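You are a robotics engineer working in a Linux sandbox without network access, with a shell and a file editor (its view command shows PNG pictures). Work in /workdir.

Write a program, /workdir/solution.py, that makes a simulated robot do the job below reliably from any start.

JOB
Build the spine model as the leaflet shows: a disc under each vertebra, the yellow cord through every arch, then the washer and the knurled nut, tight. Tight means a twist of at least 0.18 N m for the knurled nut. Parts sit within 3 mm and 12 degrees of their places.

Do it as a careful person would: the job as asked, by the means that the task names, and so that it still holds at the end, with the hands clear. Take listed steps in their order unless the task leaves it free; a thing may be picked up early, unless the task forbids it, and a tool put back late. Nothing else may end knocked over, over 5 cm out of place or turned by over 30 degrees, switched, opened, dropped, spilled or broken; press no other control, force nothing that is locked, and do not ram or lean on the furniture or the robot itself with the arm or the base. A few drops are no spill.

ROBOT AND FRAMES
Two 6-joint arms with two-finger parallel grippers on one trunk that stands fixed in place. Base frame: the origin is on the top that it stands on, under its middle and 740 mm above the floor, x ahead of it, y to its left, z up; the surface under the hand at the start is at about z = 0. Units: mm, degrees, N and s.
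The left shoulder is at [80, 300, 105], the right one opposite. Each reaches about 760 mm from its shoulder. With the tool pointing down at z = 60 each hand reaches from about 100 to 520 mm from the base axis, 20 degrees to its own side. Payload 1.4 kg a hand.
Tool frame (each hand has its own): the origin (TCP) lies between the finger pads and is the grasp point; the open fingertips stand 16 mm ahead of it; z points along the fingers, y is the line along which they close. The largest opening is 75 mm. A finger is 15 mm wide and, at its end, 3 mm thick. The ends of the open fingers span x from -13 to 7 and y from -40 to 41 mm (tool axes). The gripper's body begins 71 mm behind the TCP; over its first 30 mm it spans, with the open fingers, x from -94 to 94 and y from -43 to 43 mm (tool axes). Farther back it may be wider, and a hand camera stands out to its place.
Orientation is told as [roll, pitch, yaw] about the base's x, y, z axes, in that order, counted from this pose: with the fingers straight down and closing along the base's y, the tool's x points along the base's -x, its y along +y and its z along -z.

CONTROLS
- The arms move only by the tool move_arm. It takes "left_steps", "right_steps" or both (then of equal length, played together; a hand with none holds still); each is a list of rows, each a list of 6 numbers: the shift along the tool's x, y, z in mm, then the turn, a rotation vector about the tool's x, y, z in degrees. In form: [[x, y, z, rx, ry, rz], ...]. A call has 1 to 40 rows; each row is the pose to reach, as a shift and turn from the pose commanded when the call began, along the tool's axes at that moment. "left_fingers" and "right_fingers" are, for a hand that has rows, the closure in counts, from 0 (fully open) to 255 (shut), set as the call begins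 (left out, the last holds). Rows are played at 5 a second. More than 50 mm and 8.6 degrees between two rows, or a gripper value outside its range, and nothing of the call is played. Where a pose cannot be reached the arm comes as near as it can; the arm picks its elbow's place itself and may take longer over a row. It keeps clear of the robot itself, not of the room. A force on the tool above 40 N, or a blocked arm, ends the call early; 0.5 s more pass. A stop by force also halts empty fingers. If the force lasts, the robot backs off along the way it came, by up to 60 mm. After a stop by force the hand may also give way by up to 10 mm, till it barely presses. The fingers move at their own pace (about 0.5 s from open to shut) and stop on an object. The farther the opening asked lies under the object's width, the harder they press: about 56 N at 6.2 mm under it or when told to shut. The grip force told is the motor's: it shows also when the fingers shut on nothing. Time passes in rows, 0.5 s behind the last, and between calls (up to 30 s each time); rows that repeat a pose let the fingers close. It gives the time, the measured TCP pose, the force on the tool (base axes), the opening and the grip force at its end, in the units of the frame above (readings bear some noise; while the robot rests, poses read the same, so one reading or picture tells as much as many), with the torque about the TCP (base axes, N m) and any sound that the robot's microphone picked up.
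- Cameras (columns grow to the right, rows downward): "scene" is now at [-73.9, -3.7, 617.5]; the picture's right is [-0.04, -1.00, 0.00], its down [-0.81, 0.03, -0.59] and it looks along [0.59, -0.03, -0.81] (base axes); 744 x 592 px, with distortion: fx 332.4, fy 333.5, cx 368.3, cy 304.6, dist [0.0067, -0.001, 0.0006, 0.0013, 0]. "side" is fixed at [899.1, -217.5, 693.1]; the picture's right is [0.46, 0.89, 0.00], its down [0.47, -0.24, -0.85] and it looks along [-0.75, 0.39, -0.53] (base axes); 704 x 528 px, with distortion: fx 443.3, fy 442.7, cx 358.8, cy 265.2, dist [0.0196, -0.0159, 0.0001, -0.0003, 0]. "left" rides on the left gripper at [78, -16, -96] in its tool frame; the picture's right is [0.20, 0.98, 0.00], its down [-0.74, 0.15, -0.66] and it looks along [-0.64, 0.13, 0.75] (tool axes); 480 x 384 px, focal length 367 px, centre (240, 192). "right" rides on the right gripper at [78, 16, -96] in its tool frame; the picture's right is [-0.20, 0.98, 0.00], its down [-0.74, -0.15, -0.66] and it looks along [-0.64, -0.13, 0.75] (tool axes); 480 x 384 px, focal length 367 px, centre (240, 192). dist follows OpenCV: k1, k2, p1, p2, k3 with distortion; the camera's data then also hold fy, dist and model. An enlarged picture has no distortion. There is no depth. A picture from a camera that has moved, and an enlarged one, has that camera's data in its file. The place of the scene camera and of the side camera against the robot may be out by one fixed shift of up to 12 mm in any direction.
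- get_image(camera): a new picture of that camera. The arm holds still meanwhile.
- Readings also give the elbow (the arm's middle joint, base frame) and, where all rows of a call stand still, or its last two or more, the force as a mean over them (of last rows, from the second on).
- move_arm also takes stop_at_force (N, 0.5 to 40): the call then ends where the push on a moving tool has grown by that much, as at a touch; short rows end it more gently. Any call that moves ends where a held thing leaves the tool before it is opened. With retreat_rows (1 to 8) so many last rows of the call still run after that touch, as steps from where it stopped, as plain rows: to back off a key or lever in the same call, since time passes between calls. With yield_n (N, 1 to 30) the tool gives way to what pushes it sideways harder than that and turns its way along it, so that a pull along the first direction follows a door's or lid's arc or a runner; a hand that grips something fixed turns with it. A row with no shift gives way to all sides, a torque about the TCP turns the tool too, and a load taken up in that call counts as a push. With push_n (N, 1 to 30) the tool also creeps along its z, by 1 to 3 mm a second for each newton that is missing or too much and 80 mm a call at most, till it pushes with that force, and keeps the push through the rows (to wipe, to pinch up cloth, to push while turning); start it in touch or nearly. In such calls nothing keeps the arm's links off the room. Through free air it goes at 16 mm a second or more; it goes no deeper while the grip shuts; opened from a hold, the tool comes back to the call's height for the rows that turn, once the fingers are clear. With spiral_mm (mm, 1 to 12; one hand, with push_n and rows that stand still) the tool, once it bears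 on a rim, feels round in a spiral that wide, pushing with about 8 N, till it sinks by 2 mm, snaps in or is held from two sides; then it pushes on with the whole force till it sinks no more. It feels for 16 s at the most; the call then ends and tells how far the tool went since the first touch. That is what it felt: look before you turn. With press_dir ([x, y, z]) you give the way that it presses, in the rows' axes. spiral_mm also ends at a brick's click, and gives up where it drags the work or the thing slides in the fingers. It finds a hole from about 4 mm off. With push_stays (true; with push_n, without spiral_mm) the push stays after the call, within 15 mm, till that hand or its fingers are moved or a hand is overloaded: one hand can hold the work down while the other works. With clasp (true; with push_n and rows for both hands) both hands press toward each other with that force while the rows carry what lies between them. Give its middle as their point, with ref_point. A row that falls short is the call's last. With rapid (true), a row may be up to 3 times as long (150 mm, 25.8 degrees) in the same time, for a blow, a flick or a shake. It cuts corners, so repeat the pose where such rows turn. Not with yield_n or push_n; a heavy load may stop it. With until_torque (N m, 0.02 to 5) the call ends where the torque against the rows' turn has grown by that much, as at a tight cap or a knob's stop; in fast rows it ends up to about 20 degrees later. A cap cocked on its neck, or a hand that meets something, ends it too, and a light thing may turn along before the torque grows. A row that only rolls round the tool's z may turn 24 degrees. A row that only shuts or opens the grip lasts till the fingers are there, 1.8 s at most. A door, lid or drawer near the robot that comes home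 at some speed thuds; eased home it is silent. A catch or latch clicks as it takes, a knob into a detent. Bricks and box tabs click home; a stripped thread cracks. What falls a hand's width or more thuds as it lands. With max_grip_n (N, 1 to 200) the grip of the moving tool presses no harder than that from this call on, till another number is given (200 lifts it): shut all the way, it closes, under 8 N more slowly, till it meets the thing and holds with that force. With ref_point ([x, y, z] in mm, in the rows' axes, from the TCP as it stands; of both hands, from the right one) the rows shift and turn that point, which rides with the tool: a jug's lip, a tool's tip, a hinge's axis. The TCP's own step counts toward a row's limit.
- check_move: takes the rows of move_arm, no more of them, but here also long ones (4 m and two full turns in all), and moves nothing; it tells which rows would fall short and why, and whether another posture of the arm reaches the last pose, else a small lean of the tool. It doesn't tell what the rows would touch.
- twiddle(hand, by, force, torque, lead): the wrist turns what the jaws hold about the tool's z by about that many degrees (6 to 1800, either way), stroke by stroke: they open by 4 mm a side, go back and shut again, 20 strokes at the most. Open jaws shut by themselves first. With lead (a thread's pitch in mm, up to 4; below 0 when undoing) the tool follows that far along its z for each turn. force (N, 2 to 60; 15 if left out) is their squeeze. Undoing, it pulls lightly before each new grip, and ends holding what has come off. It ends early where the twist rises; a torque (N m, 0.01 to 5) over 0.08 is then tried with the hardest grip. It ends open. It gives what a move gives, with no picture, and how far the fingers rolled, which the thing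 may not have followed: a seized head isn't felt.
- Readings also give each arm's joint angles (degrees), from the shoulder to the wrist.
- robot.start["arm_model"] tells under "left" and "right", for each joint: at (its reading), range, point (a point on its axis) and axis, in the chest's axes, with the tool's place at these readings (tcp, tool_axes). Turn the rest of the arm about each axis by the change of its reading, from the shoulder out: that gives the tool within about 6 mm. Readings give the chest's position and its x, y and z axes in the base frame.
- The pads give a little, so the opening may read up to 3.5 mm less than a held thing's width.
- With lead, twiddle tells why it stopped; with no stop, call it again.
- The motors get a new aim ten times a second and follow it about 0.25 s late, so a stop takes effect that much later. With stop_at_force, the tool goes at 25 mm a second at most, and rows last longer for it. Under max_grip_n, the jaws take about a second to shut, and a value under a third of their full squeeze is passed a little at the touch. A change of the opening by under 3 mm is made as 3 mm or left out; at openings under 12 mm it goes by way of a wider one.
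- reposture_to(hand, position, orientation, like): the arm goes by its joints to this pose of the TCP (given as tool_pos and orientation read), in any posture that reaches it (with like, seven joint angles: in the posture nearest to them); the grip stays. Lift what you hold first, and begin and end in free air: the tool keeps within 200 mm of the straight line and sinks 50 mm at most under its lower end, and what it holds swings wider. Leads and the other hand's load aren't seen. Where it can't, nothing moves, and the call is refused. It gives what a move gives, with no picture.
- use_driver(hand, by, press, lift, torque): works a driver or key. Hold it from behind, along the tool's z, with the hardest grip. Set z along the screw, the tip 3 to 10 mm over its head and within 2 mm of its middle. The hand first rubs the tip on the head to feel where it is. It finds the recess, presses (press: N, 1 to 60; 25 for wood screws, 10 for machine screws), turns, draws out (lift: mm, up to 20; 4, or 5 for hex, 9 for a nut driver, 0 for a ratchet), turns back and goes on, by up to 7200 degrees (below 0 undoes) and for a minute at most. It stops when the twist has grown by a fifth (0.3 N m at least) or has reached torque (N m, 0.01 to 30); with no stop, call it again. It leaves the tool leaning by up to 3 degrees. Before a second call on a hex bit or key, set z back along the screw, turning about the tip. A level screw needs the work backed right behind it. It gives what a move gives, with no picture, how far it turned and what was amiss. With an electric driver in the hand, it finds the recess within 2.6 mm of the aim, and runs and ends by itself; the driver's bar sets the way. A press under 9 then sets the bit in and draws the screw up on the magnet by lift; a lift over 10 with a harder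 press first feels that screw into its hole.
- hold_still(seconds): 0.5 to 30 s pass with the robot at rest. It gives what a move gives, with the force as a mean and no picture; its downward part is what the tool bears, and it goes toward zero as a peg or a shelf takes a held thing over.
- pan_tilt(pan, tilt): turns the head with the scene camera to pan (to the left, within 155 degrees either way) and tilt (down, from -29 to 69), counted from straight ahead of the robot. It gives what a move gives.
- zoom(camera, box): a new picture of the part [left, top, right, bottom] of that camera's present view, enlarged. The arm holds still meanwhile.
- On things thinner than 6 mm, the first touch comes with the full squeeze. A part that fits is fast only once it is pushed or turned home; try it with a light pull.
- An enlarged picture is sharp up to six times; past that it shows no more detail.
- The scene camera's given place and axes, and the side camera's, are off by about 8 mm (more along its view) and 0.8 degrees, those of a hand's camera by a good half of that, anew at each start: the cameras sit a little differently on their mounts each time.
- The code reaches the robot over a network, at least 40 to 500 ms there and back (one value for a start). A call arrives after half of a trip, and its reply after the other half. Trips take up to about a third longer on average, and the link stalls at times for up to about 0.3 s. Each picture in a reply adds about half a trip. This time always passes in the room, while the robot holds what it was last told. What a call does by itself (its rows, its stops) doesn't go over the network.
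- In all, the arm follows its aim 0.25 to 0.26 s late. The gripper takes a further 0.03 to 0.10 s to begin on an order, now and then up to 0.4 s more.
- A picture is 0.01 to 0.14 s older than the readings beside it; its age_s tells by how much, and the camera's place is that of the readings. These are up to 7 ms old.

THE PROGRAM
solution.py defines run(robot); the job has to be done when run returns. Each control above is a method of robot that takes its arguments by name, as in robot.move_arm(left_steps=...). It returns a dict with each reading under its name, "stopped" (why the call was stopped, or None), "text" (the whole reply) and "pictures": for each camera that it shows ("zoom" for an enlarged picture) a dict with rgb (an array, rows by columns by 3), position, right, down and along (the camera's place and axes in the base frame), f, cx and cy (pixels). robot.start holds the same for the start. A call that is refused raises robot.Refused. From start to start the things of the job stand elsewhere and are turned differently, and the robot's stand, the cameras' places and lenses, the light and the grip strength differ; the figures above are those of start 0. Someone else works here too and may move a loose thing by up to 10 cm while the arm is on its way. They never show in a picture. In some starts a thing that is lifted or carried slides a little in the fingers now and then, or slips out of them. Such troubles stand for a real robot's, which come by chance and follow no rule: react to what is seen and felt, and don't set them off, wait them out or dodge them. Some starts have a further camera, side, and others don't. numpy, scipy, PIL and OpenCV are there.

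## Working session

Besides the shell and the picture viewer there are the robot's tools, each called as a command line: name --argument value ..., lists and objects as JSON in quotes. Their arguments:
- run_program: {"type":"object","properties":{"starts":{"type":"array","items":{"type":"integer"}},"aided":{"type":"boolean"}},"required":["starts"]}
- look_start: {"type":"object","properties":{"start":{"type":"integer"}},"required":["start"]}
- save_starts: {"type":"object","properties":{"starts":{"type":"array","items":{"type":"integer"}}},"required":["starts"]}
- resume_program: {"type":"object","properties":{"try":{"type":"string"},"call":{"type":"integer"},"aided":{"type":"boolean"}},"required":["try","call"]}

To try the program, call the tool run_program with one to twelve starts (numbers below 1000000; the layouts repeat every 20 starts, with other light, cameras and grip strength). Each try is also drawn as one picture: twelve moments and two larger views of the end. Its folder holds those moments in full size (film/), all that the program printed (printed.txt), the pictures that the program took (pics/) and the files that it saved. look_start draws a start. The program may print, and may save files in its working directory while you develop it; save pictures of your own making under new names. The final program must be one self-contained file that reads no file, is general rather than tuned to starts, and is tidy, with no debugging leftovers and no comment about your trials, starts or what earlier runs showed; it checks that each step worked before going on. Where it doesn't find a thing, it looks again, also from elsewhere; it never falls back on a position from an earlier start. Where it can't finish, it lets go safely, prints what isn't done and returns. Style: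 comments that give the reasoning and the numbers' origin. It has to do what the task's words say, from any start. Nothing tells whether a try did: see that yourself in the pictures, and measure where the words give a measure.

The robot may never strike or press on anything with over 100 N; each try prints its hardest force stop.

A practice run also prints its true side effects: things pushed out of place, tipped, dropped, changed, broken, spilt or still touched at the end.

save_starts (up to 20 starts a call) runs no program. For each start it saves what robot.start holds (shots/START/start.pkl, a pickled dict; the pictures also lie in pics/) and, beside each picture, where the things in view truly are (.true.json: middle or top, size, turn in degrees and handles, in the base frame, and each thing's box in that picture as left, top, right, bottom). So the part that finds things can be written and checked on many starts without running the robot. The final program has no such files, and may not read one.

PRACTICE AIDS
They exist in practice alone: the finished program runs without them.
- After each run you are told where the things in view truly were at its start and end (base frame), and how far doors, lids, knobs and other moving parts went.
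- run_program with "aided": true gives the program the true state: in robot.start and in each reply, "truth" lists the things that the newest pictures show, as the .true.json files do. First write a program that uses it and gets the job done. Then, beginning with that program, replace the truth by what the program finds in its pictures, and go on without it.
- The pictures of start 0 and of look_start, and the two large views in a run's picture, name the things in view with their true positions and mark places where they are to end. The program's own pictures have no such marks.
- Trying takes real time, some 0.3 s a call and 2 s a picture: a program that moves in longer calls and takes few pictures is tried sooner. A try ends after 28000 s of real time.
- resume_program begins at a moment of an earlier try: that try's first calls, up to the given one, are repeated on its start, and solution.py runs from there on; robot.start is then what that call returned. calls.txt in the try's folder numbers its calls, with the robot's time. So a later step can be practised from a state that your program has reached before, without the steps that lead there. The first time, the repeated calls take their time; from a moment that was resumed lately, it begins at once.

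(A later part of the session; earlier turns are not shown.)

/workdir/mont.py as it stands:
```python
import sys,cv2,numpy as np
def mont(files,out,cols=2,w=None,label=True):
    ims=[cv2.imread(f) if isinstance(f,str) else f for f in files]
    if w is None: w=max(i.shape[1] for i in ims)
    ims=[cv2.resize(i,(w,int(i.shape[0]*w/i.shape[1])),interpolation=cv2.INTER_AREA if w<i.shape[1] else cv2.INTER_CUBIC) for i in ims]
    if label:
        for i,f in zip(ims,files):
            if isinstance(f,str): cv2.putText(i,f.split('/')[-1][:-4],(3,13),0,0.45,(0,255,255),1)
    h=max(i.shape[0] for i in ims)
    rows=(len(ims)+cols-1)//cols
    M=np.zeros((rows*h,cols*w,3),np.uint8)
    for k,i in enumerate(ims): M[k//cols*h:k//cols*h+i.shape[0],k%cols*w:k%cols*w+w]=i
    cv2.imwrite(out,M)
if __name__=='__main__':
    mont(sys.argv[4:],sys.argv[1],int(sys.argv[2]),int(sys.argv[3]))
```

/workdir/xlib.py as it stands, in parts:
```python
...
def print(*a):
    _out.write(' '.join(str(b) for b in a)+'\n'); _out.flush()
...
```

```bash
mkdir -p /workdir/src && cd /workdir/src && cat > 10_head.py <<'E'
"""Build the spine model: discs and vertebrae onto the rod, then washer and nut.

Units are mm, degrees, N and N m; poses are 4 x 4 matrices in the base frame.
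"""
import cv2
import numpy as np
from scipy import ndimage
from scipy.optimize import least_squares
from scipy.spatial.transform import Rotation

UP = np.array([0.0, 0.0, 1.0])


class Trouble(Exception):
    """A step did not work out; the caller may look again and retry."""


# ---------------------------------------------------------------- geometry

def unit(v):
    return v / np.maximum(np.linalg.norm(v, axis=-1, keepdims=True), 1e-9)


def wrap(angle):
    return (angle + 180.0) % 360.0 - 180.0


def level(azimuth):
    """The horizontal unit vector with this azimuth."""
    a = np.radians(azimuth)
    return np.stack([np.cos(a), np.sin(a), 0 * a], axis=-1)


def bearing(v):
    return np.degrees(np.arctan2(v[1], v[0]))


def rigid(shift=(0, 0, 0), turn=(0, 0, 0)):
    """The pose with this shift and rotation vector."""
    pose = np.eye(4)
    pose[:3, :3] = Rotation.from_rotvec(turn, degrees=True).as_matrix()
    pose[:3, 3] = shift
    return pose


def turn_of(pose):
    return Rotation.from_matrix(pose[..., :3, :3]).as_rotvec(degrees=True)


def apply(pose, points):
    return np.asarray(points, float) @ pose[:3, :3].T + pose[:3, 3]


def moved(pose, shift):
    return rigid(shift) @ pose


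def turned(pose, turn, centre):
    """The pose after a turn about a point, both given in the base frame."""
    return rigid(centre, turn) @ rigid(-np.asarray(centre)) @ pose


def tool_pose(position, roll_pitch_yaw):
    pose = rigid(position)
    pose[:3, :3] = Rotation.from_euler('xyz', roll_pitch_yaw, degrees=True).as_matrix() * [-1, 1, -1]
    return pose


def hand_pose(position, tilt, azimuth):
    """Jaws closing level; the fingers lean from straight down toward the azimuth."""
    return tool_pose(position, [0, -tilt, azimuth])


def between(start, end, count):
    """Poses on the straight way from start to end, both included."""
    turn = turn_of(end @ np.linalg.inv(start))
    shift = end[:3, 3] - start[:3, 3]
    return np.array([moved(turned(start, s * turn, start[:3, 3]), s * shift)
                     for s in np.linspace(0, 1, count)])

E
cat > 20_arm.py <<'E'

# -------------------------------------------------------------------- arms

JOINTS = [0, 1, 3, 4, 5, 6]     # the third of the seven listed joints is a dummy
# Friction leaves a motor this far behind its aim, and a link is a further PLAY behind
# its motor (degrees; measured by reversing each joint and watching with the hand camera).
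LAG = np.array([0.2, 0.5, 0.38, 0.62, 0.58, 0.6])
PLAY = np.array([0.15, 0.0, 0.0, 0.05, 0.13, 0.1])


class Link:
    """The connection to the robot; it keeps the newest readings."""

    def __init__(self, robot):
        self.robot = robot
        self.reply = robot.start

    def call(self, control, **arguments):
        try:
            reply = getattr(self.robot, control)(**arguments)
        except self.robot.Refused as refusal:
            raise Trouble(f'{control} was refused: {refusal}') from None
        self.reply = {**self.reply, 'stopped': None, **reply}
        return reply


class Arm:
    """Kinematics and motion of one arm, in true joint angles.

    The true angles differ from the read ones by an offset that the calibration finds.
    Commands lead the wanted angles by the friction lag, so the soft arm keeps to its path.
    """

    def __init__(self, link, name):
        self.link, self.name = link, name
        self.side = 1 if name == 'left' else -1
        start = link.robot.start
        model = start['arm_model'][name]
        chest = rigid(start['chest position'])
        chest[:3, :3] = np.transpose(start['chest axes'])
        self.home = np.array(model['at'])[JOINTS]
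        self.range = np.array(model['range'])[JOINTS]
        self.points = apply(chest, np.array(model['point'])[JOINTS])
        self.axes = unit(np.array(model['axis'])[JOINTS] @ chest[:3, :3].T)
        tool = rigid(model['tcp'])
        tool[:3, :3] = Rotation.from_matrix(np.transpose(model['tool_axes'])).as_matrix()
        self.tool = chest @ tool
        self.twists = np.zeros((6, 4, 4))
        self.twists[:, :3, :3] = np.cross(np.eye(3), self.axes[:, None])
        self.twists[:, :3, 3] = np.cross(self.points, self.axes)
        self.offset = np.zeros(6)       # true minus read angles
        self.mount = np.zeros(6)        # error of the camera's place, in its own axes
        self.lag = 0.85 * LAG           # rather too little: the trim makes up the rest
        self.bias = np.zeros(6)         # middle of the friction band
        self.lean = np.zeros(6)         # where in that band each command stands, -1 to 1
        self.slack = np.zeros(6)        # how far each link trails its motor
        self.load = None                # the held part and its pose in the tool frame
        self.read = self.motor_angles()
        self.command = None

    def links(self, q):
        """How each link has moved from the model's posture; q may hold many postures."""
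        turn = np.radians(q - self.home)[..., None, None]
        out = np.eye(4) + np.sin(turn) * self.twists + (1 - np.cos(turn)) * (self.twists @ self.twists)
        for j in range(1, 6):
            out[..., j, :, :] = out[..., j - 1, :, :] @ out[..., j, :, :]
        return out

    def fk(self, q):
        return self.links(q)[..., 5, :, :] @ self.tool

    def ik(self, poses, seed=None):
        """Postures for the poses, and how many degrees each stays inside the joint ranges."""
        goal = np.reshape(poses, (-1, 4, 4))
        q = np.tile(self.home if seed is None else seed, (len(goal), 1))
        if seed is None:
            away = (goal[:, :3, 3] - 150 * goal[:, :3, 2] - self.points[0]).T
            q[:, 0] = -bearing(away)
            q[:, 5] = wrap(bearing(away) - bearing(goal[:, :3, 1].T) + 90) * np.sign(-self.axes[5, 2])
        for _ in range(40):
            links = self.links(q)
            now = links[:, 5] @ self.tool
            # A radian counts like 200 mm, about the length of the hand.
            miss = np.c_[goal[:, :3, 3] - now[:, :3, 3],
                         200 * np.radians(turn_of(goal @ np.linalg.inv(now)))]
            if np.abs(miss).max() < 0.005:
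                break
            axes = np.einsum('njab,jb->nja', links[..., :3, :3], self.axes)
            points = np.einsum('njab,jb->nja', links[..., :3, :3], self.points) + links[..., :3, 3]
            rates = np.concatenate([np.cross(axes, now[:, None, :3, 3] - points), 200 * axes], axis=2)
            step = np.degrees(np.linalg.solve(rates @ rates.transpose(0, 2, 1) + 25 * np.eye(6),
                                              rates @ miss[..., None])[..., 0])
            q += step * np.minimum(1, 20 / (np.abs(step).max(axis=1, keepdims=True) + 1e-9))
        room = np.where(np.abs(miss).max(axis=1) < 0.3, self.room(q), -99.0)
        return (q, room) if np.ndim(poses) == 3 else (q[0], room[0])

    def room(self, q):
        """Degrees left to the nearest joint limit, for the true and for the read angles."""
        low = self.range[:, 0] + np.maximum(self.offset, 0)
        high = self.range[:, 1] + np.minimum(self.offset, 0)
        return np.minimum(q - low, high - q).min(axis=-1)

    def reading(self, what):
        return self.link.reply[f'{self.name}_{what}']

    def motor_angles(self):
        """The tool's pose is read more finely than the joints, so the angles come from it."""
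        pose = tool_pose(self.reading('tool_pos'), self.reading('orientation'))
        return self.ik(pose, np.array(self.reading('joint angles'))[JOINTS])[0]

    @property
    def q(self):
        return self.read - self.slack + self.offset

    @property
    def pose(self):
        return self.fk(self.q)

    @property
    def width(self):
        return self.reading('width')

    def update(self):
        read = self.motor_angles()
        self.slack = np.clip(self.slack + read - self.read, -PLAY, PLAY)
        self.read = read

    def resync(self):
        """Make the commanded pose known again, which a cut-short call leaves open."""
        self.update()
        here = self.fk(self.read)
        angles = Rotation.from_matrix(here[:3, :3] * [-1, 1, -1]).as_euler('xyz', degrees=True)
        self.link.call('reposture_to', hand=self.name, position=here[:3, 3].tolist(),
                       orientation=angles.tolist(), like=np.insert(self.read, 2, 0).tolist())
        self.command = self.read.copy()
        self.update()
        self.lean = np.clip((self.command - self.read - self.bias) / self.lag, -1, 1)
        self.aim = self.q

    def play(self, path, trim=True, **options):
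        """Run through the postures, a row each.

        With trim, what is left of the error corrects later commands; it must be off
        whenever the hand may bear on something, or the push would keep growing.
        """
        if self.command is None:
            self.resync()
        commands = []
        for q in path:
            # A joint that turns back by 0.1 degree has its command cross the whole band.
            self.lean = np.clip(self.lean + (q - self.aim) / 0.05, -1, 1)
            self.aim = q
            commands.append(q - self.offset + self.bias + self.lean * (self.lag + PLAY))
        rows, last = [], self.command
        for command in commands:
            step = np.linalg.inv(self.fk(last)) @ self.fk(command)
            parts = int(max(np.linalg.norm(step[:3, 3]) / 48, np.linalg.norm(turn_of(step)) / 8.2)) + 1
            rows.extend(np.linspace(last, command, parts + 1)[1:])
            last = command
        # A row's turn is told from the call's start, so a call must stay well under 180 degrees.
        while rows:
            steps = np.linalg.inv(self.fk(self.command)) @ self.fk(np.array(rows[:40]))
            turns = turn_of(steps)
            count = np.argmax(np.r_[np.linalg.norm(turns, axis=1) > 150, True])
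            steps = np.c_[steps[:, :3, 3], turns][:count]
            reply = self.link.call('move_arm', **{self.name + '_steps': steps.tolist()}, **options)
            self.command, rows = rows[count - 1], rows[count:]
            self.update()
            why = reply['stopped'] or next((key for key in reply if 'out of reach' in key), None)
            if why:
                self.resync()
                raise Trouble(f'the {self.name} arm stopped: {why}')
        if trim:
            self.bias = np.clip(self.bias + self.aim - self.q, -2.5, 2.5)
            self.aim = self.q

    def follow(self, postures, speed=150.0, **options):
        """Go through the postures at about this many mm/s, easing in and out."""
        way = np.vstack([self.q if self.command is None else self.aim, postures])
        poses = self.fk(way)
        steps = np.linalg.inv(poses[:-1]) @ poses[1:]
        # A degree of the hand or of a joint takes as long as 5 or 3.5 mm of travel.
        length = np.max([np.linalg.norm(steps[:, :3, 3], axis=1), 5 * np.linalg.norm(turn_of(steps), axis=1),
                         3.5 * np.abs(np.diff(way, axis=0)).max(axis=1)], axis=0)
        along = np.r_[0, np.cumsum(length + 1e-6)]
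        count = int(along[-1] / (0.2 * speed)) + 1
        pace = np.convolve(np.ones(count), [1, 1, 1] if along[-1] > 10 else [1])
        at = along[-1] * np.cumsum(pace) / pace.sum()
        self.play(np.array([np.interp(at, along, joint) for joint in way.T]).T, **options)

    def line(self, goal):
        """Postures along the straight way to a pose."""
        postures, room = self.ik(between(self.pose, goal, 9)[1:], self.q)
        if room.min() < 0.5:
            raise Trouble(f'the {self.name} arm cannot reach along its way')
        return postures

    def slide(self, goal, speed=80.0, **options):
        self.follow(self.line(goal), speed, **options)

    def settle(self, goal, within=0.5):
        """Go to a pose in free air and correct until the readings show it."""
        self.slide(goal)
        for _ in range(3):
            if np.linalg.norm(self.pose[:3, 3] - goal[:3, 3]) < within:
                break
            self.play([self.ik(goal, self.q)[0]])

    def fingers(self, counts, rows=3, **options):
        """Work the fingers while the arm holds its command."""
        if self.command is None:
            self.resync()
        self.link.call('move_arm', **{self.name + '_steps': [[0] * 6] * rows,
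                                      self.name + '_fingers': int(counts)}, **options)
        self.update()

    def open_to(self, width):
        # The crank makes the opening a curved function of the counts (read off the gripper).
        self.fingers(np.interp(width, [0, 22, 37, 41, 51, 75], [255, 180, 130, 115, 80, 0]))

    def measure_lag(self):
        """Rock all joints to and fro: half the difference of the errors is the friction lag."""
        middle, behind = self.q, []
        for way in (-1, 1, -1):
            self.follow([middle + way * np.array([2, -2, 2, 2, 2, 2])], 40, trim=False)
            behind.append((self.command - self.read) * self.lean)
        self.lag = 0.9 * np.clip((behind[1] + behind[2]) / 2, 0.4 * LAG, 2 * LAG)

E
cat > 30_parts.py <<'E'

# ------------------------------------------------------------------ shapes

# Sizes were measured in enlarged pictures. A part's origin is the bottom of its hole;
# a vertebra's x axis points to its arch. The stand's origin is under the rod, on the
# mat, and its x axis points to the cord.
MAT_TOP = 10.0
ROD_RADIUS, ROD_TOP, SEAT = 3.0, 238.0, 60.0
CORD_RADIUS, CORD_TOP, CORD_BEHIND = 5.0, 216.0, 30.5
BASE_HALF, BASE_TOP, BASE_BEHIND = 65.0, 12.0, 12.5


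class Shape:
    """Upright elliptic drums (half axes, bottom, top), rods (ends, radius) and boxes."""

    def __init__(self, drums=(), rods=(), boxes=()):
        self.drums, self.boxes = drums, [np.array(box, float) for box in boxes]
        self.starts, self.ends, self.radii = (np.array([rod[k] for rod in rods], float) for k in range(3))
        corners = [[s * a, s * b, z] for a, b, *heights in drums for z in heights for s in (-1, 1)]
        corners += [end + s * r for *ends, r in zip(self.starts, self.ends, self.radii)
                    for end in ends for s in (-1, 1)]
        corners += [corner for box in self.boxes for corner in box]
        self.low, self.high = np.min(corners, axis=0), np.max(corners, axis=0)

    def distance(self, p):
        """Distance of points from the surface, below zero inside."""
        found = []
        for a, b, bottom, top in self.drums:
            radial = np.hypot(p[:, 0], p[:, 1]) * (1 - 1 / (np.hypot(p[:, 0] / a, p[:, 1] / b) + 1e-9))
            found.append(beyond(np.c_[radial, np.maximum(bottom - p[:, 2], p[:, 2] - top)]))
        for low, high in self.boxes:
            found.append(beyond(np.maximum(low - p, p - high)))
        if len(self.radii):
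            along = self.ends - self.starts
            apart = p[:, None] - self.starts
            share = np.clip((apart * along).sum(axis=2) / ((along ** 2).sum(axis=1) + 1e-9), 0, 1)
            found.append((np.linalg.norm(apart - share[..., None] * along, axis=2) - self.radii).min(axis=1))
        return np.min(found, axis=0)

    def balls(self):
        """Balls (centre, radius) that stand for the shape while it is carried."""
        ring = level(np.arange(0, 360, 22.5))
        out = [[*(spot * [a - 2, b - 2, 0] + z * UP), 2] for a, b, bottom, top in self.drums
               for z in (bottom + 2, top - 2) for spot in ring]
        out += [[*spot, r] for start, end, r in zip(self.starts, self.ends, self.radii)
                for spot in np.linspace(start, end, 4)]
        return np.array(out)


def beyond(gaps):
    return np.linalg.norm(np.maximum(gaps, 0), axis=1) + np.minimum(gaps.max(axis=1), 0)


class Kind:
    """A sort of part: its shape, its width across the jaws and, for a vertebra, its hue."""

    def __init__(self, name, drums, rods=(), hole=3.75, hue=None):
        self.name, self.hole, self.hue = name, hole, hue
        self.shape = Shape(drums, rods)
        self.radius, self.height = drums[0][1], drums[0][3]


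def vertebra(colour, half_width, wing, hue):
    rods = [((44, 0, 10), (67, 0, 7), 3.3), ((44, 0, 10), (67, 0, 13), 3.3)]
    for s in (-1, 1):
        joint = (28, 15.7 * s, 14)
        rods += [((12, 14 * s, 14), joint, 3.5), (joint, (44, 0, 10), 5), (joint, (34, wing * s, 16), 3.5),
                 (joint, (39.6, 15.8 * s, 24), 3.9), ((44, 4 * s, 10), (44, 9 * s, 7), 3.5)]
    return Kind(colour + ' vertebra', [(18.3, half_width, 0, 23)], rods, hue=hue)


DISC = Kind('disc', [(20.5, 20.5, 0, 8)])
WASHER = Kind('washer', [(13, 13, 0, 4)])
NUT = Kind('nut', [(14, 14, 4, 15), (8, 8, 0, 4)], hole=3.3)
# From the bottom up, as the leaflet numbers them; the hue is OpenCV's, 0 to 180.
VERTEBRAE = [vertebra('purple', 24.5, 36.3, 138), vertebra('blue', 24.0, 38.3, 109),
             vertebra('green', 23.4, 41.1, 68), vertebra('orange', 22.6, 37.4, 11),
             vertebra('red', 21.7, 32.3, 0)]
ORDER = [kind for bone in VERTEBRAE for kind in (DISC, bone)] + [WASHER, NUT]

ROD = Shape(rods=[((0, 0, SEAT), (0, 0, ROD_TOP - 1), ROD_RADIUS)])
CORD = Shape(rods=[((CORD_BEHIND, 0, SEAT - 15), (CORD_BEHIND, 0, CORD_TOP - CORD_RADIUS), CORD_RADIUS)])
PEDESTAL = Shape(drums=[(24, 28, 0, SEAT)], rods=[((8, -33, 43), (8, 33, 43), 13)],
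                 boxes=[[(BASE_BEHIND - BASE_HALF, -BASE_HALF, 0), (BASE_BEHIND + BASE_HALF, BASE_HALF, BASE_TOP)]])


class Part:
    def __init__(self, kind, pose):
        self.kind, self.pose = kind, pose

    @property
    def place(self):
        return self.pose[:3, 3]

    @property
    def yaw(self):
        return bearing(self.pose[:3, 0])

    @property
    def slope(self):
        return np.degrees(np.arccos(min(1, self.pose[2, 2])))

E
cat > 40_space.py <<'E'

# --------------------------------------------------------- keeping clear

# A finger in the tool frame, from pictures of one hand by the other: at each z its
# flared edge's x and its thickness. Its other edge runs straight, at FINGER_EDGE.
FINGER = [(16, 0, 3), (10, -5, 4.5), (5, -10, 6), (0, -15, 7), (-7, -23, 8.5), (-15, -31, 10),
          (-25, -42, 13), (-35, -54, 16), (-45, -68, 20), (-58, -91, 24)]
FINGER_EDGE = 11.0


def hand_balls(side, width):
    """Balls (centre, radius) that fill the fingers, the gripper's body and its camera."""
    out = []
    for z, flare, thick in FINGER:
        r = thick / 2
        for x in np.linspace(flare + r, FINGER_EDGE - r, int((FINGER_EDGE - flare) / max(r * 1.3, 4)) + 1):
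            out += [(x, s * (width / 2 + r), min(z, 16 - r), r) for s in (-1, 1)]
    out += [(-85, y, -69, 6) for y in range(-24, 25, 8)]
    out += [(x, y, -75, 12) for x in range(-72, 1, 14) for y in (-36, -18, 0, 18, 36)]
    out += [(-84, 0, -96, 15)] + [(-44, 0, z, 32) for z in (-110, -140, -170)]
    out += [(x, -side * (x + 14) * 0.18, -116, 7) for x in range(0, 75, 12)]
    return np.array(out + [(89, -side * 19, -110, 18)])


def arm_balls(arm, postures, width=None, load=None):
    """Centres (for each posture) and radii of the balls of hand and load, then of the links."""
    links = arm.links(postures)
    hand = hand_balls(arm.side, arm.width if width is None else width)
    if load:
        held = load[0].kind.shape.balls()
        hand = np.vstack([hand, np.c_[apply(load[1], held[:, :3]), held[:, 3]]])
    p = arm.points
    groups = [(5, apply(arm.tool, hand[:, :3]), hand[:, 3]),
              (3, np.array([p[3], p[4], p[4] + 25 * arm.axes[4]]), [48, 42, 42]),
              (2, np.linspace(p[2], p[3], 6)[:-1] + [0, 0, 30], [62, 45, 45, 45, 45]),
              (1, np.linspace(p[1], p[2], 5)[1:-1], [45] * 3)]
    centres = [balls @ links[:, j, :3, :3].transpose(0, 2, 1) + links[:, None, j, :3, 3] for j, balls, _ in groups]
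    return np.concatenate(centres, axis=1), np.concatenate([radii for *_, radii in groups])


def clearance(arm, postures, things, width=None, load=None, floor=MAT_TOP):
    """For each posture, the least gap between the arm and the things (shape, pose), up to 40 mm."""
    centres, radii = arm_balls(arm, postures, width, load)
    gaps = np.minimum(centres[..., 2] - floor - radii, 40)
    for shape, pose in things:
        local = (centres - pose[:3, 3]) @ pose[:3, :3]
        near = np.maximum(shape.low - local, local - shape.high).max(axis=2) - radii < gaps
        if near.any():
            gaps[near] = np.minimum(gaps[near], shape.distance(local[near]) - np.broadcast_to(radii, near.shape)[near])
    # The hand must also stay off its own upper arm and base, which the robot would refuse.
    elbow = arm.links(postures)[:, 1] @ np.r_[arm.points[2], 1]
    for spot in [arm.points[0]] + [arm.points[1] + s * (elbow[:, None, :3] - arm.points[1]) for s in (0, .2, .4, .6)]:
        gaps[:, :-11] = np.minimum(gaps, np.linalg.norm(centres - spot, axis=2) - radii - 55)[:, :-11]
    return gaps.min(axis=1)


def as_obstacle(arm, posture):
    """An arm as the other one has to see it, with 15 mm to spare for the robot's own guard."""
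    centres, radii = arm_balls(arm, posture[None], load=arm.load)
    rods = [(centre, centre, r + 15) for centre, r in zip(centres[0], radii) if r > 2]
    return Shape(rods=rods + [(arm.points[0] * [1, 1, 0], arm.points[1], 65)]), np.eye(4)


def dense(way, step=1.5):
    """The corners of a way in joint space, joined by postures this many degrees apart."""
    legs = [np.linspace(a, b, int(np.abs(b - a).max() / step) + 2)[1:] for a, b in zip(way[:-1], way[1:])]
    return np.vstack(legs)


def find_way(arm, goal, things, margin=14.0):
    """Postures from here to the goal that keep the margin, or what the two ends have of it."""
    ends = np.array([arm.q, goal])
    at_ends = clearance(arm, ends, things, load=arm.load)

    def free(a, b):
        way = dense([a, b])
        # The margin is asked in full from 12 degrees away from either end.
        away = np.abs(way[:, None] - ends).max(axis=2) / 12
        needed = np.minimum(margin, (at_ends - 1 + away * (margin - np.minimum(at_ends, 0))).min(axis=1))
        return all((clearance(arm, way[k::4], things, load=arm.load) >= needed[k::4]).all()
                   for k in range(min(4, len(way))))

    if free(*ends):
        return dense(ends)
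    # Two trees grow from the ends toward random postures, mostly near the direct way.
    random = np.random.default_rng(0)
    trees = [[[ends[0]]], [[ends[1]]]]
    for attempt in range(700):
        near = ends[0] + random.random() * (ends[1] - ends[0])
        target = near + random.normal(size=6) * (10 + attempt / 10) + [0, -10, 10, 0, 0, 0]
        if arm.room(target) < 3 or clearance(arm, target[None], things, load=arm.load)[0] < margin:
            continue
        reached = []
        for tree in trees:
            branch = min(tree, key=lambda b: np.abs(b[-1] - target).max())
            for start in (tree[0], branch)[:1 + (branch is not tree[0])]:
                if free(start[-1], target):
                    tree.append(start + [target])
                    reached.append(tree[-1])
                    break
        if len(reached) == 2:
            way = reached[0] + reached[1][-2::-1]
            for k in range(len(way) - 2, 0, -1):
                if free(way[k - 1], way[k + 1]):
                    del way[k]
            return dense(way)
    raise Trouble(f'the {arm.name} arm finds no free way')

E
cd /workdir && cat > dev.py <<'E'
"""offline helpers: import the modules in src as one namespace"""
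import glob,pickle,json,numpy as np
np.set_printoptions(precision=2,suppress=True,linewidth=200)
for _f in sorted(glob.glob('/workdir/src/*.py')): exec(compile(open(_f).read(),_f,'exec'),globals())
class Fake:
    class Refused(Exception): pass
    def __init__(s,n): s.start=pickle.load(open(f'/workdir/shots/{n}/start.pkl','rb'))
def truth(n):
    T={}
    for f in sorted(glob.glob(f'/workdir/shots/{n}/pics/*.true.json')):
        for t in json.load(open(f))['things']:
            if 'centre' in t: T[(t['name'],tuple(t['centre']))]=t
    return list(T.values())
E
cat > /tmp/f.py <<'E'
import sys,time; sys.path.insert(0,'/workdir')
from dev import *
L=Link(Fake(3)); a=Arm(L,'left'); print(a.read,a.home,a.pose)
for pos in ([320,0,250],[320,0,232],[320,0,150],[320,0,80],[260,120,28],[200,200,28],[450,200,28]):
    az=np.arange(-140,61,10); print(pos); print('az  ',' '.join('%4d'%v for v in az))
    for tilt in ((0,20,45,50) if pos[2]<50 else (30,35,40,45,50,60,75)):
        t=time.time(); q,r=a.ik(np.array([hand_pose(pos,tilt,z) for z in az])); c=clearance(a,q,[],75)
        print('%3d '%tilt,' '.join('%4d'%v if w>0 or v<0 else '   x' for v,w in zip(r,c)),'%.3f'%(time.time()-t))
E
python3 /tmp/f.py
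```

```text
[ 0.57 25.05 76.03 79.22 89.39  0.67] [ 0.56 25.03 76.01 79.26 89.35  0.7 ] [[ -1.    -0.    -0.01 398.4 ]
 [ -0.     1.    -0.01 294.4 ]
 [  0.01  -0.01  -1.   116.1 ]
 [  0.     0.     0.     1.  ]]
[320, 0, 250]
az   -140 -130 -120 -110 -100  -90  -80  -70  -60  -50  -40  -30  -20  -10    0   10   20   30   40   50   60
 30   -99  -99  -99  -17   -6    0    6    9   12   12   12   10    6    1   -4  -14  -99  -99  -99  -99  -99 0.021
 35   -99  -99  -99  -10    0    8   14   18   20   21   21   18   15    9    1   -7  -23  -99  -99  -99  -99 0.020
 40   -99  -99  -20   -4    6   15   21   26   28   29   29   26   22   16    8   -2  -17  -99  -99  -99  -99 0.020
 45   -99  -99  -16    0   12   21   29   33   36   37   37   34   30   23   14    2  -13  -99  -99  -99  -99 0.020
 50   -99  -99  -14    3   17   28   36   41   44   45   44   42   37   30   20    6  -10  -99  -99  -99  -99 0.020
 60   -99  -99  -11   11   30   42   51   57   60   61   60   58   53   43   33   15   -6  -36  -99  -99  -99 0.020
 75   -99  -58  -15   14   21   31   43   53   51   50   51   53   45   33   23   15   -7  -48  -99  -99  -99 0.021
[320, 0, 232]
az   -140 -130 -120 -110 -100  -90  -80  -70  -60  -50  -40  -30  -20  -10    0   10   20   30   40   50   60
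 30   -99  -99  -17   -7    0    6   11   15   17   18   17   15   12    7    1   -5  -15  -99  -99  -99  -99 0.021
 35   -99  -99  -14   -2    6   13   19   23   25   26   25   23   20   14    7   -1  -11  -31  -99  -99  -99 0.020
 40   -99  -33  -11    1   11   20   26   30   33   34   33   31   27   21   13    3   -8  -25  -99  -99  -99 0.021
 45   -99  -29   -9    5   17   26   33   38   41   42   41   38   34   27   19    7   -6  -24  -99  -99  -99 0.021
 50   -99  -28   -7    8   22   33   40   45   48   49   49   46   41   34   24   11   -4  -23  -99  -99  -99 0.021
 60   -99  -31   -5   16   34   42   51   61   64   64   64   62   53   43   36   20   -1  -26  -99  -99  -99 0.018
 75   -99  -47  -10   14   21   31   43   49   47   46   47   49   45   33   23   15   -2  -41  -99  -99  -99 0.019
[320, 0, 150]
az   -140 -130 -120 -110 -100  -90  -80  -70  -60  -50  -40  -30  -20  -10    0   10   20   30   40   50   60
 30    -6    1    9   16   22   28   32   35   37   38   37   36   33   29   24   17   10    2   -5  -13  -21 0.005
 35    -8    1   10   19   27   34   39   42   45   45   45   43   39   35   28   21   12    3   -6  -16  -26 0.004
 40   -10    0   12   22   32   39   45   49   52   53   52   50   46   40   33   24   14    2   -8  -20  -33 0.005
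 45   -13    0   13   25   36   45   52   57   59   60   60   57   53   47   38   27   15    2  -10  -24  -44 0.013
 50   -16   -1   14   28   41   50   58   61   58   58   58   60   59   52   43   31   17    1  -13  -29  -99 0.020
 60   -25   -6   14   29   34   42   51   49   47   46   47   49   53   43   36   30   18   -2  -22  -41  -99 0.021
 75   -46  -25    8   14   21   31   38   34   31   30   31   33   37   33   23   15   13  -20  -43  -99  -99 0.021
[320, 0, 80]
az   -140 -130 -120 -110 -100  -90  -80  -70  -60  -50  -40  -30  -20  -10    0   10   20   30   40   50   60
 30    10   17   25   32   38   44   48   51   53   54   53   52   49   45   39   33   26   19   11    4   -2 0.005
 35     8   17   26   35   43   49   54   58   60   61   61   59   55   50   44   36   28   19   10    1   -6 0.005
 40     6   17   27   38   47   55   61   59   57   57   57   59   61   56   49   40   29   19    8   -2  -11 0.005
 45     3   16   28   41   49   54   57   53   51   51   51   53   56   56   50   43   31   18    5   -6  -17 0.005
 50     0   14   29   40   44   50   52   48   46   45   46   47   51   52   45   40   32   17    2  -10  -23 0.005
 60    -9    8   28   29   34   42   42   38   35   34   35   37   41   43   36   30   28   12   -6  -22  -37 0.006
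 75   -31  -12    x    x    x    x    x    x    x    x    x    x    x    x    x    x    x   -8  -28  -45  -99 0.020
[260, 120, 28]
az   -140 -130 -120 -110 -100  -90  -80  -70  -60  -50  -40  -30  -20  -10    0   10   20   30   40   50   60
  0    29   35   34   34   34   34   34   33   33   33   33   33   33   33   34   34   34   34   34   35   25 0.005
 20     x    x    x    x    x    x    x    x    x    x    x    x    x    x    x    x    x    x    x    x    x 0.005
 45    -5    x    x    x    x    x    x    x    x    x    x    x    x    x    x    x    x    x    x    x   -9 0.005
 50   -10    x    x    x    x    x    x    x    x    x    x    x    x    x    x    x    x    x    x   -4  -14 0.005
[200, 200, 28]
az   -140 -130 -120 -110 -100  -90  -80  -70  -60  -50  -40  -30  -20  -10    0   10   20   30   40   50   60
  0    28   32   32   33   33   34   34   34   34   34   34   34   34   34   34   34   34   33   33   32   32 0.005
 20     x    x    x    x    x    x    x    x    x    x    x    x    x    x    x    x    x    x    x    x    x 0.005
 45   -19  -11   -1    x    x    x    x    x    x    x    x    x    x    x    x    x    x    x    x   -3  -12 0.006
 50   -24  -17   -8    x    x    x    x    x    x    x    x    x    x    x    x    x    x    x    x   -9  -18 0.006
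[450, 200, 28]
az   -140 -130 -120 -110 -100  -90  -80  -70  -60  -50  -40  -30  -20  -10    0   10   20   30   40   50   60
  0    -2    8   18   26   25   24   23   22   21   20   20   19   19   19   19   19   20   21   22   23   24 0.004
 20   -11   -1    x    x    x    x    x    x    x    x    x    x    x    x    x    x    x    x    x    x    x 0.004
 45   -26  -17   -7    x    x    x    x    x    x    x    x    x    x    x    x    x    x    x    x    x    x 0.005
 50   -32  -21  -11    0    x    x    x    x    x    x    x    x    x    x    x    x    x    x    x    x    x 0.006
```

```bash
cd /workdir && cat > /tmp/f.py <<'E'
import sys; sys.path.insert(0,'/workdir')
import pickle,cv2,numpy as np
from mont import mont
L=pickle.load(open('runs/006_start3/log.pkl','rb'))
print([(i,p['cam'],p['tag']) for i,p in enumerate(L)])
mont([p['rgb'][:,:,::-1].copy() for p in L[11:]][:20],'/tmp/a.png',5,340)
E
python3 /tmp/f.py
```

```text
[(0, 'scene', 'sc'), (1, 'scene', 'sc'), (2, 'scene', 'sc'), (3, 'scene', 'sc'), (4, 'scene', 'sc'), (5, 'scene', 'sc'), (6, 'scene', 'sc'), (7, 'side', 'si'), (8, 'side', 'si'), (9, 'side', 'si'), (10, 'side', 'si'), (11, 'left', 'blue'), (12, 'left', 'blues'), (13, 'left', 'orange'), (14, 'left', 'disc'), (15, 'left', 'discs'), (16, 'left', 'washer'), (17, 'left', 'washers'), (18, 'left', 'rod'), (19, 'left', 'rodz'), (20, 'left', 'rod'), (21, 'left', 'rodz'), (22, 'left', 'rod'), (23, 'left', 'rodz'), (24, 'left', 'rod'), (25, 'left', 'rodz'), (26, 'right', 'green'), (27, 'right', 'red'), (28, 'right', 'reds'), (29, 'right', 'purple'), (30, 'right', 'purples'), (31, 'right', 'nut'), (32, 'right', 'nuts'), (33, 'right', 'rod'), (34, 'right', 'rodz'), (35, 'right', 'rod'), (36, 'right', 'rodz'), (37, 'right', 'rod'), (38, 'right', 'rodz'), (39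, 'right', 'rod'), (40, 'right', 'rodz')]
```

View /tmp/a.png

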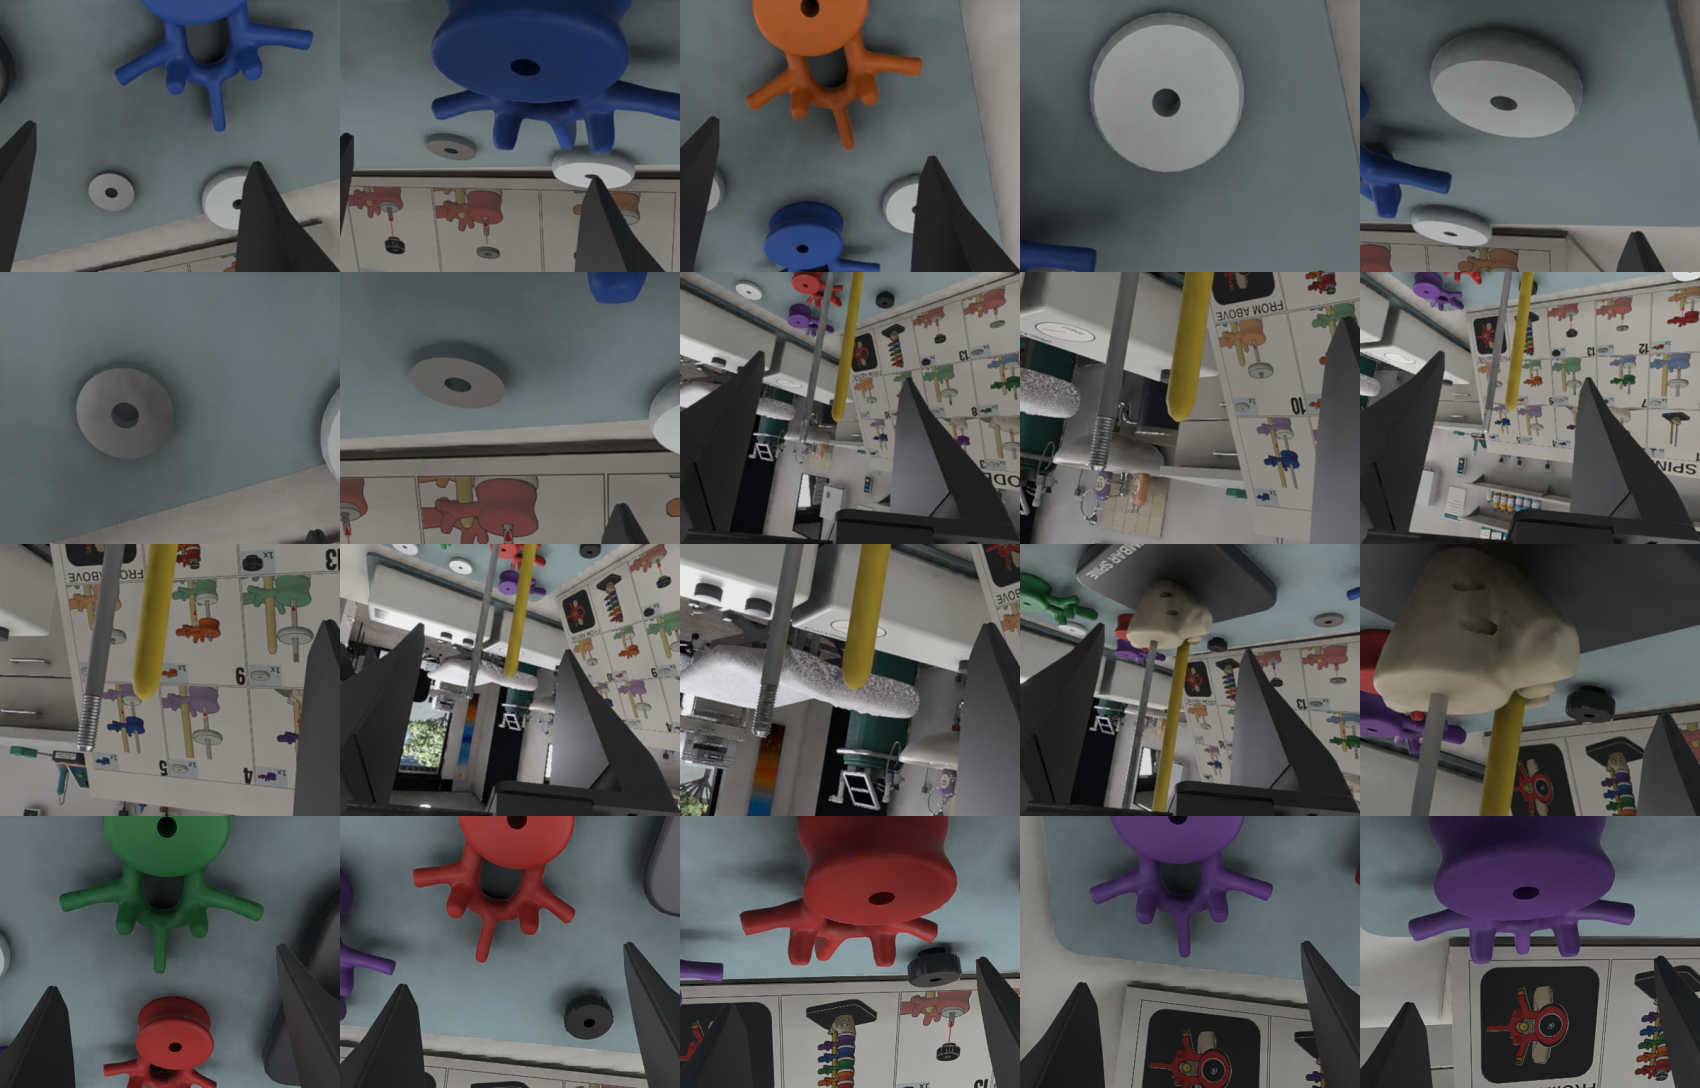

